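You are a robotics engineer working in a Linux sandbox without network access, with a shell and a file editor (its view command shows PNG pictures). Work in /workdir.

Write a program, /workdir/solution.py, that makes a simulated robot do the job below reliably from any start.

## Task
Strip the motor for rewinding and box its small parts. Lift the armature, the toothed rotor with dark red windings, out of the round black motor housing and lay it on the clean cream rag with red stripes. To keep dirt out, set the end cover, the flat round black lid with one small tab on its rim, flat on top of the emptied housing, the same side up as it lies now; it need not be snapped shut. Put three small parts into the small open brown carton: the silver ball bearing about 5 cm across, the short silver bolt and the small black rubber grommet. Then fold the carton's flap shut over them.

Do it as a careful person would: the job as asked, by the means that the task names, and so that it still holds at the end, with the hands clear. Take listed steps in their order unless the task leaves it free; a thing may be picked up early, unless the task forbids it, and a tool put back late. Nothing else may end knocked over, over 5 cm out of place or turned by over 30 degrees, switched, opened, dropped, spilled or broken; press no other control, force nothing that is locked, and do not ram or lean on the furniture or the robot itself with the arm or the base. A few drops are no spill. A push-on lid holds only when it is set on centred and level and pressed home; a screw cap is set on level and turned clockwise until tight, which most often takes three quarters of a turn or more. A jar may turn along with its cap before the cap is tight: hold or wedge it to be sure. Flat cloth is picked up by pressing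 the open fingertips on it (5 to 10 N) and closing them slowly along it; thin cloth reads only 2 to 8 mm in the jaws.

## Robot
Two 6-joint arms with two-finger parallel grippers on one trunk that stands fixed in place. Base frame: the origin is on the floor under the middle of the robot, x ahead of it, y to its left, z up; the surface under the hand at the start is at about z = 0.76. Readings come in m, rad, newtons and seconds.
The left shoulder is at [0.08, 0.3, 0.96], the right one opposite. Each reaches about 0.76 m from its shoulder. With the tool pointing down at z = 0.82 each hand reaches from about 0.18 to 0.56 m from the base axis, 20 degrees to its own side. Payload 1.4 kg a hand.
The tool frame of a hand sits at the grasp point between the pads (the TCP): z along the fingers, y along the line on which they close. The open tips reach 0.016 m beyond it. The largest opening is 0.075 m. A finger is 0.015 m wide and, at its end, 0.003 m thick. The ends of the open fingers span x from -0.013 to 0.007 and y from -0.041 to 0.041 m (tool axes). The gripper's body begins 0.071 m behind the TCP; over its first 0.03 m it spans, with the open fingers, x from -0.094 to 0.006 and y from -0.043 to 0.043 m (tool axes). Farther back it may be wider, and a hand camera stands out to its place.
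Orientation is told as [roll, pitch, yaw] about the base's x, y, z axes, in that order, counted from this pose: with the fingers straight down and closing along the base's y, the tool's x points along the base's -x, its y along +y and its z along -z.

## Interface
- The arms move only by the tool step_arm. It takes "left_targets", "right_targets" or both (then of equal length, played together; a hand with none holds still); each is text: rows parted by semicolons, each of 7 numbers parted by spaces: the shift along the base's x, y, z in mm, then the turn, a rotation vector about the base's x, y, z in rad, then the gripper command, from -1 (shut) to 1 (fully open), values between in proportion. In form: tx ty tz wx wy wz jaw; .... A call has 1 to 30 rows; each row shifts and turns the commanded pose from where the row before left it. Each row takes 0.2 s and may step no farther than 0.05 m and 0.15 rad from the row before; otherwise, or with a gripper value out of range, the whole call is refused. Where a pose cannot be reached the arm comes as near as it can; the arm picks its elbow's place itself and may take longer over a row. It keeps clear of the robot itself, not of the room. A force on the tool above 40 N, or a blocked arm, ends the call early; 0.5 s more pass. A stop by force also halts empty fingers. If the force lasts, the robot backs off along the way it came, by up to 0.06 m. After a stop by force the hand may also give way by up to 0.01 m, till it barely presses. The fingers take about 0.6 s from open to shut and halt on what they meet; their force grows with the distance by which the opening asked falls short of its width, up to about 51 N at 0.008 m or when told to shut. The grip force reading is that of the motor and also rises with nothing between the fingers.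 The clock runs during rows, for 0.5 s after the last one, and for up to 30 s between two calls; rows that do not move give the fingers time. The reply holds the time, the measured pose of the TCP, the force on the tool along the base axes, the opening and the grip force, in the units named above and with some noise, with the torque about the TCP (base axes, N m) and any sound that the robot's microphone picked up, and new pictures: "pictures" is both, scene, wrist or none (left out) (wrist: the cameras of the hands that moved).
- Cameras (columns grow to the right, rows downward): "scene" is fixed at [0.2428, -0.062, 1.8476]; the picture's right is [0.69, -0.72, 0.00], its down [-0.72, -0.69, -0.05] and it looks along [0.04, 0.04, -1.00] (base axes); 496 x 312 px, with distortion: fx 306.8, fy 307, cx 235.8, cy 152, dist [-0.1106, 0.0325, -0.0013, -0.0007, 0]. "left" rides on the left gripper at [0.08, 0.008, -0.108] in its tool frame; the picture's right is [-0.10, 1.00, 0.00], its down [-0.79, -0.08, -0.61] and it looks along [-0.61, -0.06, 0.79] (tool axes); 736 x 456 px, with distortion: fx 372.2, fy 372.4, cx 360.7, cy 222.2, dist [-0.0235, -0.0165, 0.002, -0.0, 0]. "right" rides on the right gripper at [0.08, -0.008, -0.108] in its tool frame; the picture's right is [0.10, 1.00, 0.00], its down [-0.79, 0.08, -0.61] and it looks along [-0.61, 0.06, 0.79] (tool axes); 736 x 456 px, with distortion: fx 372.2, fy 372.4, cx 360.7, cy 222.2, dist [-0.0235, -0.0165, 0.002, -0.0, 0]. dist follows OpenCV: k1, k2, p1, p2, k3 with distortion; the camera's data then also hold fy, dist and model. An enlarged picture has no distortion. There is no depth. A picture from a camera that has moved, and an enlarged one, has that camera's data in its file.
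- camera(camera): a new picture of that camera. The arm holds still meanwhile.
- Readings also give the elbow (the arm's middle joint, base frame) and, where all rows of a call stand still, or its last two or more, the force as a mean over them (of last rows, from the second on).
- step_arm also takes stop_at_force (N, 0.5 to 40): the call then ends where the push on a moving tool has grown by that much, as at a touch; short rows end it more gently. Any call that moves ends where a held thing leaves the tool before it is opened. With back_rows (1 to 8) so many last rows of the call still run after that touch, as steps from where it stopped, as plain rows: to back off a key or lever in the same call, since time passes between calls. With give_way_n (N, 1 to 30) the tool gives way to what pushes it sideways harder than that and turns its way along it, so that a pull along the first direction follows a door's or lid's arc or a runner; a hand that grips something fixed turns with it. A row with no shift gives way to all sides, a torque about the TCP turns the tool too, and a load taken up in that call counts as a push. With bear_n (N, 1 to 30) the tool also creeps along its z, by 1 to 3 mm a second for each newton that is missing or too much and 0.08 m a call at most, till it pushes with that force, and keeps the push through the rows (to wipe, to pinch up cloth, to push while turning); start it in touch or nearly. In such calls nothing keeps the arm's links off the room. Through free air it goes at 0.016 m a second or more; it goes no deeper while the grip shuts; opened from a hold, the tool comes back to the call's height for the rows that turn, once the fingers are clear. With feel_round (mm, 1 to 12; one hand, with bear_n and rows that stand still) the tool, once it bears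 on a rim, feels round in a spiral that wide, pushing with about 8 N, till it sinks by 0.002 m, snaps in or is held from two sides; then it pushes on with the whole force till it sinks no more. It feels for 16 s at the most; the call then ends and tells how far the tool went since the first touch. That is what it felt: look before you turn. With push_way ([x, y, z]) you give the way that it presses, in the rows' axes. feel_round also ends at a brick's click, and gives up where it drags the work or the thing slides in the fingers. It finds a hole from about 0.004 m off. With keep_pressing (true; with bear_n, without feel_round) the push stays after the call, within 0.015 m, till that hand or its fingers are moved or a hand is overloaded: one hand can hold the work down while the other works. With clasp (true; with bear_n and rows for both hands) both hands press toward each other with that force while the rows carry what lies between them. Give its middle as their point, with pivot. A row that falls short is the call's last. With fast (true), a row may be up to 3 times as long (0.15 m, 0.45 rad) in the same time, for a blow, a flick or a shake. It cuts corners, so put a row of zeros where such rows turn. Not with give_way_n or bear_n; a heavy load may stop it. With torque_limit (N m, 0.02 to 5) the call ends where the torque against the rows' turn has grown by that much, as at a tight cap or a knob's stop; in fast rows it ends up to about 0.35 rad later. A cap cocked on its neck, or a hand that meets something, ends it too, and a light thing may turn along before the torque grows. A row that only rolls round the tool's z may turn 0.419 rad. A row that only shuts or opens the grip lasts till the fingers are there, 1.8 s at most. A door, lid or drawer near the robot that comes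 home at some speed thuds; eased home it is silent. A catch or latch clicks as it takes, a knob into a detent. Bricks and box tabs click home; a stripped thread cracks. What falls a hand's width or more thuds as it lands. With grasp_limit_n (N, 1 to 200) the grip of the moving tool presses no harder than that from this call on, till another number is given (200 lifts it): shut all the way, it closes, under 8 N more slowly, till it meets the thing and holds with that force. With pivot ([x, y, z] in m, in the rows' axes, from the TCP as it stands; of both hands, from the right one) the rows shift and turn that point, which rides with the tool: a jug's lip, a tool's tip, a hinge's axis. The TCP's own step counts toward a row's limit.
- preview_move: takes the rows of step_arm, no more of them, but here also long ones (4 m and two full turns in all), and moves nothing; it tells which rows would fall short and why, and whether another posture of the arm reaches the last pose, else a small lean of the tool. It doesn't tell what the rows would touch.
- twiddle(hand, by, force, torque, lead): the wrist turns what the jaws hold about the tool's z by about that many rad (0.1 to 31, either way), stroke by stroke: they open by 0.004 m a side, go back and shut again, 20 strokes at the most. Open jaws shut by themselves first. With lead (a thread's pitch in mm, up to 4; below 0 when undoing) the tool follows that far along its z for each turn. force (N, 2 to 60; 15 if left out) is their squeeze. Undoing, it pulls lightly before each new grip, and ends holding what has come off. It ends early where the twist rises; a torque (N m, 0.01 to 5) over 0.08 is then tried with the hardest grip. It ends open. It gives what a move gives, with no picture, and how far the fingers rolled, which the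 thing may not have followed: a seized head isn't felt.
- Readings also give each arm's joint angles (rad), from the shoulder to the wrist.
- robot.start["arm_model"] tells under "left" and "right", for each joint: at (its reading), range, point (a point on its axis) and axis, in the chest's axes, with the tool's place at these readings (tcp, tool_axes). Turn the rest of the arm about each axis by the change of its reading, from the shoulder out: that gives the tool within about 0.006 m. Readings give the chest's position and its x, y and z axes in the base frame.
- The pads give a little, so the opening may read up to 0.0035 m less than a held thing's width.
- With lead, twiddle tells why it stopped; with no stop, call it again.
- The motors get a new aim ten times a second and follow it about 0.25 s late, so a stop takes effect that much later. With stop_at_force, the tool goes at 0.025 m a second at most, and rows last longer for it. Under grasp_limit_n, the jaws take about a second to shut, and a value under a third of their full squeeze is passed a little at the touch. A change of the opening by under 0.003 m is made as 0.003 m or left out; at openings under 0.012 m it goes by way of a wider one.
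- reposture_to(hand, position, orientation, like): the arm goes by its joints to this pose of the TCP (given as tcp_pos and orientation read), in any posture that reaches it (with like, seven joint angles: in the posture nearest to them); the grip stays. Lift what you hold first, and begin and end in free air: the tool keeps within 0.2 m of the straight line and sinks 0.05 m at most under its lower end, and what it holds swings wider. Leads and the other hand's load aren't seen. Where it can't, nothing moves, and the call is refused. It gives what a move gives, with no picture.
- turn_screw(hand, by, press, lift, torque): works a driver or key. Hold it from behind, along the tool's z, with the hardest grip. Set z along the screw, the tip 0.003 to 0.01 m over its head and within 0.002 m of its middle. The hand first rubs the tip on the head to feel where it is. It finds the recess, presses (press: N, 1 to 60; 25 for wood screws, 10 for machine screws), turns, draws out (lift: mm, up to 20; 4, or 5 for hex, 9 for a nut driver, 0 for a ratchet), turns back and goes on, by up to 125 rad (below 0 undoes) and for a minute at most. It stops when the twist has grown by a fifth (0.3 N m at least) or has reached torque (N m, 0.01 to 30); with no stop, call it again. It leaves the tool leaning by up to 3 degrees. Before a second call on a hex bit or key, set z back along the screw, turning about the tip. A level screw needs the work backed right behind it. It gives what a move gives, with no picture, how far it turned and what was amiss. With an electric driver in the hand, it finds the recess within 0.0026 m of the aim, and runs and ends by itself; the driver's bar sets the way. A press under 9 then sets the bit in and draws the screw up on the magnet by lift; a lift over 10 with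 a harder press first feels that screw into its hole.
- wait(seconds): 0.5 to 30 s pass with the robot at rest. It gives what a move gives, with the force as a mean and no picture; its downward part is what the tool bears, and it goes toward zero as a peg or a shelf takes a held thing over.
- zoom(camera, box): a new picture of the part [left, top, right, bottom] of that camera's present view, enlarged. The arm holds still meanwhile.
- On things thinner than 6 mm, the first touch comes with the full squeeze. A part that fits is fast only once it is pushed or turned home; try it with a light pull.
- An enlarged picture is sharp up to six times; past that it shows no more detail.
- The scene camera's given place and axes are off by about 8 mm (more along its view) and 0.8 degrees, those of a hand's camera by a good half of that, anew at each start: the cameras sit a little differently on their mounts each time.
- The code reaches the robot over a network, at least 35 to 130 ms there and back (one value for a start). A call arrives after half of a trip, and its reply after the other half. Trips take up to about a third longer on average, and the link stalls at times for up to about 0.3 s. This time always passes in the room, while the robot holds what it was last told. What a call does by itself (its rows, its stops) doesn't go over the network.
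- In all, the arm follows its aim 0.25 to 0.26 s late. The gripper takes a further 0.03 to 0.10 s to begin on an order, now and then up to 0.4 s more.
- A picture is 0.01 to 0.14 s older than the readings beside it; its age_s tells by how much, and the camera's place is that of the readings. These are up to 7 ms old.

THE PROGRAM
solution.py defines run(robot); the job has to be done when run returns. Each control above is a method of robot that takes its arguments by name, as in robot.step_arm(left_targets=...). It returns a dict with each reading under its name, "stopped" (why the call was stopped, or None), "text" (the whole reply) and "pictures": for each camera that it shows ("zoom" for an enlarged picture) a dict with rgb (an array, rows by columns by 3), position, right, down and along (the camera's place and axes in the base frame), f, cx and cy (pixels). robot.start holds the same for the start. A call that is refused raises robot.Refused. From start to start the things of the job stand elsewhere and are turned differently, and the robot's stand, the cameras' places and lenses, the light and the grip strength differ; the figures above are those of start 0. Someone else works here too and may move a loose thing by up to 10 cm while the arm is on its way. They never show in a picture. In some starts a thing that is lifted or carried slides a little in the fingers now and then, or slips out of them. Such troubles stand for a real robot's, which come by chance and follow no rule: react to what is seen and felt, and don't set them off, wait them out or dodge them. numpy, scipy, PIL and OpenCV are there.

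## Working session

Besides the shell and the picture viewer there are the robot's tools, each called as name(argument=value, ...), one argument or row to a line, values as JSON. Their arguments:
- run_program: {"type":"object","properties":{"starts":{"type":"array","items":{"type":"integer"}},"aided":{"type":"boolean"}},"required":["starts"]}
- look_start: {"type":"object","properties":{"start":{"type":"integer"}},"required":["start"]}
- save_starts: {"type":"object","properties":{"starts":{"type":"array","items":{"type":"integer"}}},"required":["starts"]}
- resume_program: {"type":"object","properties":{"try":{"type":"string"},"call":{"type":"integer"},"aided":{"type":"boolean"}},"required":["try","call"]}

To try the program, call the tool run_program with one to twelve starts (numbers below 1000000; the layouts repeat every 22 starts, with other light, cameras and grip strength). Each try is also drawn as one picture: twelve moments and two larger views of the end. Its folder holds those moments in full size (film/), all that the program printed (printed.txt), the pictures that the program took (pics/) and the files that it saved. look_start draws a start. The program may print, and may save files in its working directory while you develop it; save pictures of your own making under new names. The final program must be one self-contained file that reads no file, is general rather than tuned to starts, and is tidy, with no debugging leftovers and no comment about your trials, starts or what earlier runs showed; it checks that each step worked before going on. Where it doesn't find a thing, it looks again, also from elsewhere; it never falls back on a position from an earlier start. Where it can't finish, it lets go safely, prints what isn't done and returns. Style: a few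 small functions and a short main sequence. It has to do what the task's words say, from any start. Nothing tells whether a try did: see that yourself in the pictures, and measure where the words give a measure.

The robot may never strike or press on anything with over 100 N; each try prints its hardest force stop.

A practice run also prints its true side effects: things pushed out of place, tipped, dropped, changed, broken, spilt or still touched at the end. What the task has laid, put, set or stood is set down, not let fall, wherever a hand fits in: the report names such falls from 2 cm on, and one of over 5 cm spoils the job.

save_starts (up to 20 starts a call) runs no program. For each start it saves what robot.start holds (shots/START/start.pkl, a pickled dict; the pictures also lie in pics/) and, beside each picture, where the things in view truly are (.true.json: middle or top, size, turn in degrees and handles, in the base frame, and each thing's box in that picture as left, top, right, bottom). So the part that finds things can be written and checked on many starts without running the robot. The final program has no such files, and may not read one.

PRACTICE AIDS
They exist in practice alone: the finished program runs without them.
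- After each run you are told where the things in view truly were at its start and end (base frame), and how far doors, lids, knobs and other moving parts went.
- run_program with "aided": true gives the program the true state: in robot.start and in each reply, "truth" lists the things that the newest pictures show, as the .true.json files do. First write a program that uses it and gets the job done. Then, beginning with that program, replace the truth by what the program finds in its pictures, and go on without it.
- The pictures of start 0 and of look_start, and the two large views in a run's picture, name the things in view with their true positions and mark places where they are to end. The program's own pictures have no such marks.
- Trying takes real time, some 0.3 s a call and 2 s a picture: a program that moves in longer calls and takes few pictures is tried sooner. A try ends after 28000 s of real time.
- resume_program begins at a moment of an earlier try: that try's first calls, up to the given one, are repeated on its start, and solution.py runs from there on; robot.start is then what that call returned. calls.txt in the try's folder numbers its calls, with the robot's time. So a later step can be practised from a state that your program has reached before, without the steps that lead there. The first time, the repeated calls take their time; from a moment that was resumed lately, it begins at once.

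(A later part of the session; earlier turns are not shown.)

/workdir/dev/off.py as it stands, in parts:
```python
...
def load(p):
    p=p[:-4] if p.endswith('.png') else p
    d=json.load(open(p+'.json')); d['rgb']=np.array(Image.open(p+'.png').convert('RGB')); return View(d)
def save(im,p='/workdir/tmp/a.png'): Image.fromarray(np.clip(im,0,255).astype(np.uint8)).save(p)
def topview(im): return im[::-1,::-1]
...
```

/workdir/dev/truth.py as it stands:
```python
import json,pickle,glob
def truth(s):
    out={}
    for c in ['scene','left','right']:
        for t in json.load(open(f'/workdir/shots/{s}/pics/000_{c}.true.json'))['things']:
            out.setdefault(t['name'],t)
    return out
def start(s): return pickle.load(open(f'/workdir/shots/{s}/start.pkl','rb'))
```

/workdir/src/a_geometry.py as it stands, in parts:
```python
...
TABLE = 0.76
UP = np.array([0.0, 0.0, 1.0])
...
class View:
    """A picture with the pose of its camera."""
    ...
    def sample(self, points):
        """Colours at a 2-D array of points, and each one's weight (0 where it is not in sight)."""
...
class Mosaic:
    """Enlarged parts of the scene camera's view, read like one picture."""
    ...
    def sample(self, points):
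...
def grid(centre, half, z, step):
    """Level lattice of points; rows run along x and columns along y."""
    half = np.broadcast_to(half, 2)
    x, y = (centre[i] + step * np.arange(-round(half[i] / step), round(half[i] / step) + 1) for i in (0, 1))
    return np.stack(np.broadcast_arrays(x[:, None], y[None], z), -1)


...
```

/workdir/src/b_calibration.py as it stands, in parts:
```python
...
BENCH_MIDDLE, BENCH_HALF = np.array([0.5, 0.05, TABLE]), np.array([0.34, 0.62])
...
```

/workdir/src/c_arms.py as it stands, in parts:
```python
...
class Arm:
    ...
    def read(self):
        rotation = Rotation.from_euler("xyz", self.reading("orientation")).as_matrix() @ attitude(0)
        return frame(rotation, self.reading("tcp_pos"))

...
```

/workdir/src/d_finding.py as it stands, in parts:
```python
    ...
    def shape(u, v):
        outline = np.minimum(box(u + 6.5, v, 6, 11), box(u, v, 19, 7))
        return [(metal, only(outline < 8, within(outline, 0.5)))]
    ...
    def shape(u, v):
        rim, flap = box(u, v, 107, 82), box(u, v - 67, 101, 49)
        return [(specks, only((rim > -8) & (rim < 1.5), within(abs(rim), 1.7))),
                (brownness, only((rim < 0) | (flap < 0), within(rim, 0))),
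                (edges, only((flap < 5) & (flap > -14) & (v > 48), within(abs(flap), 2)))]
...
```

run_program(
  starts=[1,4,6,13],
  aided=true,
)

```text
start 1: the program ran to its end; ended at 103 s after 82 calls; force stops 0; side effects: none; picture: runs/023_start1/film.png
truly, at the start (base frame, m): motor armature middle [0.48, 0.18, 0.797], turned -90.0 degrees; clean cream rag middle [0.423, 0.388, 0.761], its own corners [[0.316, 0.485, 0.761], [0.325, 0.288, 0.761], [0.523, 0.295, 0.762], [0.515, 0.492, 0.761]], 100% lying open; motor end cover middle [0.521, 0.0, 0.774], turned -90.0 degrees; motor housing middle [0.48, 0.174, 0.783], turned -90.0 degrees; old bearing middle [0.321, 0.185, 0.767], turned -121.0 degrees; small open carton middle [0.324, -0.103, 0.817], turned 101.0 degrees; rubber grommet middle [0.395, 0.009, 0.771], turned -77.0 degrees; short bolt middle [0.394, 0.071, 0.764], turned 155.0 degrees; carton flap middle [0.258, -0.116, 0.881], turned to 11.7 degrees (shut 180.0, open 0.0); compressor shaft middle [0.654, 0.297, 0.904], turned to -0.0 degrees (shut 0.0, open 360.0); air-con compressor middle [0.672, 0.295, 0.833], turned -90.0 degrees; small pry bar middle [0.725, 0.241, 0.767], turned 4.0 degrees; small spanner middle [0.76, 0.188, 0.765], turned -30.0 degrees; grey screwdriver middle [0.698, 0.011, 0.776], turned -13.0 degrees; small hex key middle [0.765, 0.165, 0.766], turned -92.0 degrees; extension bar middle [0.698, 0.051, 0.768], turned -22.0 degrees
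truly, at the end (base frame, m): motor armature middle [0.48, 0.18, 0.797], turned -90.0 degrees; clean cream rag middle [0.423, 0.388, 0.761], its own corners [[0.316, 0.485, 0.761], [0.325, 0.288, 0.761], [0.523, 0.295, 0.762], [0.515, 0.492, 0.761]], 100% lying open; motor end cover middle [0.521, 0.0, 0.774], turned -90.0 degrees; motor housing middle [0.48, 0.174, 0.783], turned -90.0 degrees; old bearing middle [0.321, 0.185, 0.767], turned -121.0 degrees; small open carton middle [0.324, -0.103, 0.817], turned 101.0 degrees; rubber grommet middle [0.395, 0.009, 0.771], turned -77.0 degrees; short bolt middle [0.394, 0.071, 0.764], turned 155.0 degrees; carton flap middle [0.258, -0.116, 0.881], turned to 11.7 degrees (shut 180.0, open 0.0); vice jaw middle [0.43, -0.768, 0.83], slid to -0.0 (shut 0.0, open 0.08); six-hundred-millimetre wiper pack middle [0.263, 0.952, 1.07], turned 0.0 degrees; vice screw bar middle [0.43, -0.843, 0.806], turned to -0.0 degrees (shut 0.0, open 200.0)
truly, parts that move: carton flap turns from 180 (shut) to 0 (open) degrees: 11.7 at the start, 11.7 to 11.7 on the way, 11.7 at the end; compressor shaft turns from 0 (shut) to 360 (open) degrees: -0 at the start, -0 to -0 on the way, -0 at the end; vice jaw slides from 0 (shut) to 80 (open) mm: -0 at the start, -0 to -0 on the way, -0 at the end; compressor pulley seat turns from 0 (shut) to 360 (open) degrees: 0 at the start, 0 to 0 on the way, 0 at the end; vice screw bar turns from 0 (shut) to 200 (open) degrees: -0 at the start, -0 to -0 on the way, -0 at the end

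start 4: the program ran to its end; ended at 97 s after 80 calls; force stops 0; side effects: none; picture: runs/023_start4/film.png
truly, at the start (base frame, m): motor armature middle [0.53, 0.23, 0.797], turned -90.0 degrees; clean cream rag middle [0.473, 0.438, 0.761], its own corners [[0.366, 0.535, 0.761], [0.375, 0.338, 0.761], [0.573, 0.345, 0.762], [0.565, 0.542, 0.761]], 100% lying open; motor end cover middle [0.571, 0.05, 0.774], turned -90.0 degrees; motor housing middle [0.53, 0.224, 0.783], turned -90.0 degrees; old bearing middle [0.397, 0.284, 0.767], turned -44.0 degrees; small open carton middle [0.38, -0.122, 0.817], turned 124.0 degrees; rubber grommet middle [0.521, 0.133, 0.771], turned -173.0 degrees; short bolt middle [0.381, 0.197, 0.764], turned -26.0 degrees; carton flap middle [0.325, -0.16, 0.881], turned to 11.7 degrees (shut 180.0, open 0.0); compressor shaft middle [0.704, 0.347, 0.904], turned to -0.0 degrees (shut 0.0, open 360.0); compressor pulley seat middle [0.704, 0.347, 0.863], turned to 0.0 degrees (shut 0.0, open 360.0); air-con compressor middle [0.722, 0.345, 0.833], turned -90.0 degrees; small pry bar middle [0.775, 0.291, 0.767], turned 4.0 degrees; grey screwdriver middle [0.748, 0.061, 0.776], turned -13.0 degrees; extension bar middle [0.748, 0.101, 0.768], turned -22.0 degrees; small spanner middle [0.81, 0.238, 0.765], turned -30.0 degrees
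truly, at the end (base frame, m): motor armature middle [0.53, 0.23, 0.797], turned -90.0 degrees; clean cream rag middle [0.473, 0.438, 0.761], its own corners [[0.366, 0.535, 0.761], [0.375, 0.338, 0.761], [0.573, 0.345, 0.762], [0.565, 0.542, 0.761]], 100% lying open; motor end cover middle [0.571, 0.05, 0.774], turned -90.0 degrees; motor housing middle [0.53, 0.224, 0.783], turned -90.0 degrees; old bearing middle [0.397, 0.284, 0.767], turned -44.0 degrees; small open carton middle [0.38, -0.122, 0.817], turned 124.0 degrees; rubber grommet middle [0.521, 0.133, 0.771], turned -173.0 degrees; short bolt middle [0.381, 0.197, 0.764], turned -26.0 degrees; carton flap middle [0.325, -0.16, 0.881], turned to 11.7 degrees (shut 180.0, open 0.0); vice jaw middle [0.48, -0.718, 0.83], slid to -0.0 (shut 0.0, open 0.08); six-hundred-millimetre wiper pack middle [0.149, 1.002, 1.07], turned 0.0 degrees; six-hundred-millimetre wiper pack middle [0.067, 1.006, 1.07], turned 0.0 degrees; five-hundred-fifty-millimetre wiper pack middle [-0.015, 1.002, 1.095], turned 0.0 degrees
truly, parts that move: carton flap turns from 180 (shut) to 0 (open) degrees: 11.7 at the start, 11.7 to 11.7 on the way, 11.7 at the end; compressor shaft turns from 0 (shut) to 360 (open) degrees: -0 at the start, -0 to -0 on the way, -0 at the end; compressor pulley seat turns from 0 (shut) to 360 (open) degrees: 0 at the start, 0 to 0 on the way, 0 at the end; vice jaw slides from 0 (shut) to 80 (open) mm: -0 at the start, -0 to -0 on the way, -0 at the end

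start 6: the program ran to its end; ended at 96 s after 81 calls; force stops 0; side effects: none; picture: runs/023_start6/film.png
truly, at the start (base frame, m): motor armature middle [0.48, 0.23, 0.797], turned -90.0 degrees; clean cream rag middle [0.423, 0.438, 0.761], its own corners [[0.316, 0.535, 0.761], [0.325, 0.338, 0.761], [0.523, 0.345, 0.762], [0.515, 0.542, 0.761]], 100% lying open; motor end cover middle [0.438, 0.054, 0.774], turned -171.0 degrees; motor housing middle [0.48, 0.224, 0.783], turned -90.0 degrees; old bearing middle [0.371, 0.208, 0.767], turned -2.0 degrees; small open carton middle [0.42, -0.124, 0.817], turned -94.0 degrees; rubber grommet middle [0.314, 0.087, 0.771], turned -163.0 degrees; short bolt middle [0.447, 0.14, 0.764], turned -1.0 degrees; carton flap middle [0.487, -0.128, 0.881], turned to 11.7 degrees (shut 180.0, open 0.0); compressor shaft middle [0.654, 0.347, 0.904], turned to -0.0 degrees (shut 0.0, open 360.0); compressor pulley seat middle [0.654, 0.347, 0.863], turned to 0.0 degrees (shut 0.0, open 360.0); air-con compressor middle [0.672, 0.345, 0.833], turned -90.0 degrees; small pry bar middle [0.725, 0.291, 0.767], turned 4.0 degrees; grey screwdriver middle [0.698, 0.061, 0.776], turned -13.0 degrees; extension bar middle [0.698, 0.101, 0.768], turned -22.0 degrees; small spanner middle [0.76, 0.238, 0.765], turned -30.0 degrees
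truly, at the end (base frame, m): motor armature middle [0.48, 0.23, 0.797], turned -90.0 degrees; clean cream rag middle [0.423, 0.438, 0.761], its own corners [[0.316, 0.535, 0.761], [0.325, 0.338, 0.761], [0.523, 0.345, 0.762], [0.515, 0.542, 0.761]], 100% lying open; motor end cover middle [0.438, 0.054, 0.774], turned -171.0 degrees; motor housing middle [0.48, 0.224, 0.783], turned -90.0 degrees; old bearing middle [0.371, 0.208, 0.767], turned -2.0 degrees; small open carton middle [0.42, -0.124, 0.817], turned -94.0 degrees; rubber grommet middle [0.314, 0.087, 0.771], turned -163.0 degrees; short bolt middle [0.447, 0.14, 0.764], turned -1.0 degrees; carton flap middle [0.487, -0.128, 0.881], turned to 11.7 degrees (shut 180.0, open 0.0); vice jaw middle [0.43, -0.718, 0.83], slid to -0.0 (shut 0.0, open 0.08); vice screw bar middle [0.43, -0.793, 0.806], turned to -0.0 degrees (shut 0.0, open 200.0)
truly, parts that move: carton flap turns from 180 (shut) to 0 (open) degrees: 11.7 at the start, 11.7 to 11.7 on the way, 11.7 at the end; compressor shaft turns from 0 (shut) to 360 (open) degrees: -0 at the start, -0 to -0 on the way, -0 at the end; compressor pulley seat turns from 0 (shut) to 360 (open) degrees: 0 at the start, 0 to 0 on the way, 0 at the end; vice jaw slides from 0 (shut) to 80 (open) mm: -0 at the start, -0 to -0 on the way, -0 at the end; vice screw bar turns from 0 (shut) to 200 (open) degrees: -0 at the start, -0 to -0 on the way, -0 at the end

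start 13: the program ran to its end; ended at 98 s after 82 calls; force stops 0; side effects: none; picture: runs/023_start13/film.png
truly, at the start (base frame, m): motor armature middle [0.43, 0.23, 0.797], turned -90.0 degrees; clean cream rag middle [0.373, 0.438, 0.761], its own corners [[0.266, 0.535, 0.761], [0.275, 0.338, 0.761], [0.473, 0.345, 0.762], [0.465, 0.542, 0.761]], 100% lying open; motor end cover middle [0.373, -0.008, 0.774], turned -109.0 degrees; motor housing middle [0.43, 0.224, 0.783], turned -90.0 degrees; old bearing middle [0.314, 0.237, 0.767], turned -156.0 degrees; small open carton middle [0.276, -0.165, 0.817], turned -3.0 degrees; rubber grommet middle [0.384, 0.119, 0.771], turned -98.0 degrees; carton flap middle [0.279, -0.098, 0.881], turned to 11.7 degrees (shut 180.0, open 0.0); compressor shaft middle [0.604, 0.347, 0.904], turned to -0.0 degrees (shut 0.0, open 360.0); compressor pulley seat middle [0.604, 0.347, 0.863], turned to 0.0 degrees (shut 0.0, open 360.0); air-con compressor middle [0.622, 0.345, 0.833], turned -90.0 degrees; small pry bar middle [0.675, 0.291, 0.767], turned 4.0 degrees; grey screwdriver middle [0.648, 0.061, 0.776], turned -13.0 degrees; extension bar middle [0.648, 0.101, 0.768], turned -22.0 degrees; small spanner middle [0.71, 0.238, 0.765], turned -30.0 degrees; small hex key middle [0.715, 0.215, 0.766], turned -92.0 degrees
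truly, at the end (base frame, m): motor armature middle [0.43, 0.23, 0.797], turned -90.0 degrees; clean cream rag middle [0.373, 0.438, 0.761], its own corners [[0.266, 0.535, 0.761], [0.275, 0.338, 0.761], [0.473, 0.345, 0.762], [0.465, 0.542, 0.761]], 100% lying open; motor end cover middle [0.373, -0.008, 0.774], turned -109.0 degrees; motor housing middle [0.43, 0.224, 0.783], turned -90.0 degrees; old bearing middle [0.314, 0.237, 0.767], turned -156.0 degrees; small open carton middle [0.276, -0.165, 0.817], turned -3.0 degrees; rubber grommet middle [0.384, 0.119, 0.771], turned -98.0 degrees; short bolt middle [0.289, 0.131, 0.764], turned 56.0 degrees; carton flap middle [0.279, -0.098, 0.881], turned to 11.7 degrees (shut 180.0, open 0.0); vice jaw middle [0.38, -0.718, 0.83], slid to -0.0 (shut 0.0, open 0.08); vice screw bar middle [0.38, -0.793, 0.806], turned to -0.0 degrees (shut 0.0, open 200.0)
truly, parts that move: carton flap turns from 180 (shut) to 0 (open) degrees: 11.7 at the start, 11.7 to 11.7 on the way, 11.7 at the end; compressor shaft turns from 0 (shut) to 360 (open) degrees: -0 at the start, -0 to -0 on the way, -0 at the end; compressor pulley seat turns from 0 (shut) to 360 (open) degrees: 0 at the start, 0 to 0 on the way, 0 at the end; vice screw bar turns from 0 (shut) to 200 (open) degrees: -0 at the start, -0 to -0 on the way, -0 at the end; vice jaw slides from 0 (shut) to 80 (open) mm: -0 at the start, -0 to -0 on the way, -0 at the end
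```

```bash
cd /workdir; cat > tmp/c.py <<'E'
exec(open('/workdir/dev/off.py').read())
import time
def caldata(run):
    D=pickle.load(open(f'runs/{run}/cal.pkl','rb'))
    def un(d): v=View.__new__(View); v.__dict__.update(d); return v
    return Mosaic([un(d) for d in D['mosaic']],D['wood']),[un(d) for d in D['views']],D['n2']
def dark(source, points, thr):
    colours, weights = source.sample(points)
    return (colours / source.wood).mean(2) < thr, weights > 0
def clutter(mosaic, views, thr=0.42):
    level = grid(BENCH_MIDDLE, BENCH_HALF, TABLE, 0.005)
    heights = np.zeros(level.shape[:2])
    for rise in np.arange(0.01, 0.16, 0.01):
        points = level + UP * rise
        d, s = np.moveaxis([dark(source, points, thr) for source in [mosaic, *views]], 1, 0)
        solid = (d[0] | ~s[0]) & ((s & ~d).sum(0) <= 0.15 * s.sum(0)) & (s.sum(0) >= 3)
        heights[solid] = rise
    return heights
ims=[]
for r in ('023_start1','023_start4','023_start6','023_start13'):
    m,V,n=caldata(r); t=time.time(); h=clutter(m,V); print(n,len(m.views),time.time()-t)
    c,w=m.sample(grid(BENCH_MIDDLE,BENCH_HALF,TABLE,0.0025))
    hh=cv2.applyColorMap((h/0.15*255).astype(np.uint8),cv2.COLORMAP_TURBO)[...,::-1]*(h>0)[...,None]
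    ims.append(np.hstack([topview(c),topview(cv2.resize(hh.astype(np.uint8),c.shape[1::-1],interpolation=cv2.INTER_NEAREST))]))
save(np.vstack(ims))
E
python3 tmp/c.py
```

```text
15 23 1.2771050930023193
16 20 1.3268799781799316
18 19 1.2194311618804932
19 19 1.166712760925293
```

View /workdir/tmp/a.png

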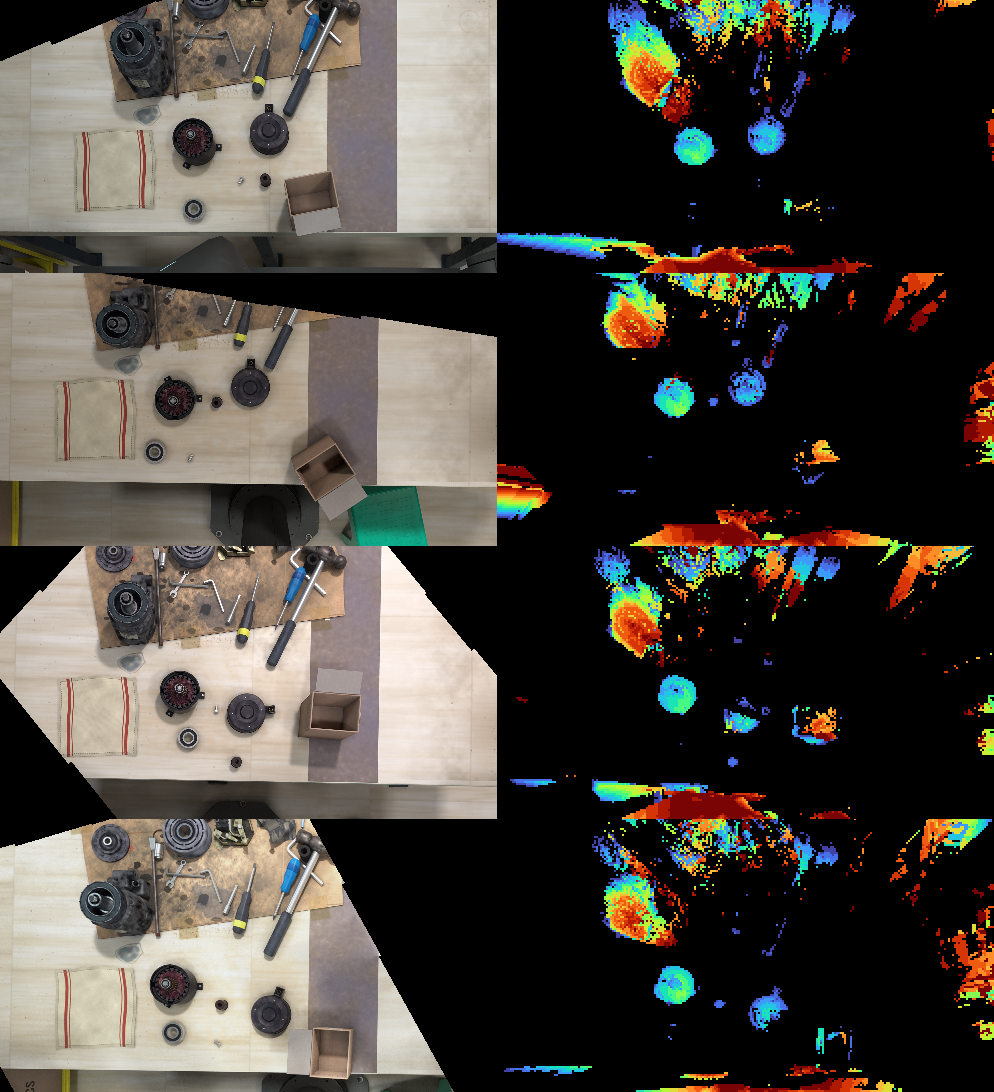

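```bash
cd /workdir; python3 - <<'E'
s=open('tmp/c.py').read()
s=s.replace("thr=0.42","thr=0.52").replace("heights[solid] = rise","heights[solid & (heights > rise - 0.025)] = rise").replace("    return heights","    return cv2.medianBlur(heights.astype(np.float32), 3)").replace("0.15 * s.sum(0)","0.2 * s.sum(0)").replace("(d[0] | ~s[0]) & ","")
open('tmp/c.py','w').write(s)
E
python3 tmp/c.py
```

```text
15 23 1.1019222736358643
16 20 1.041269302368164
18 19 1.0452766418457031
19 19 1.0276505947113037
```

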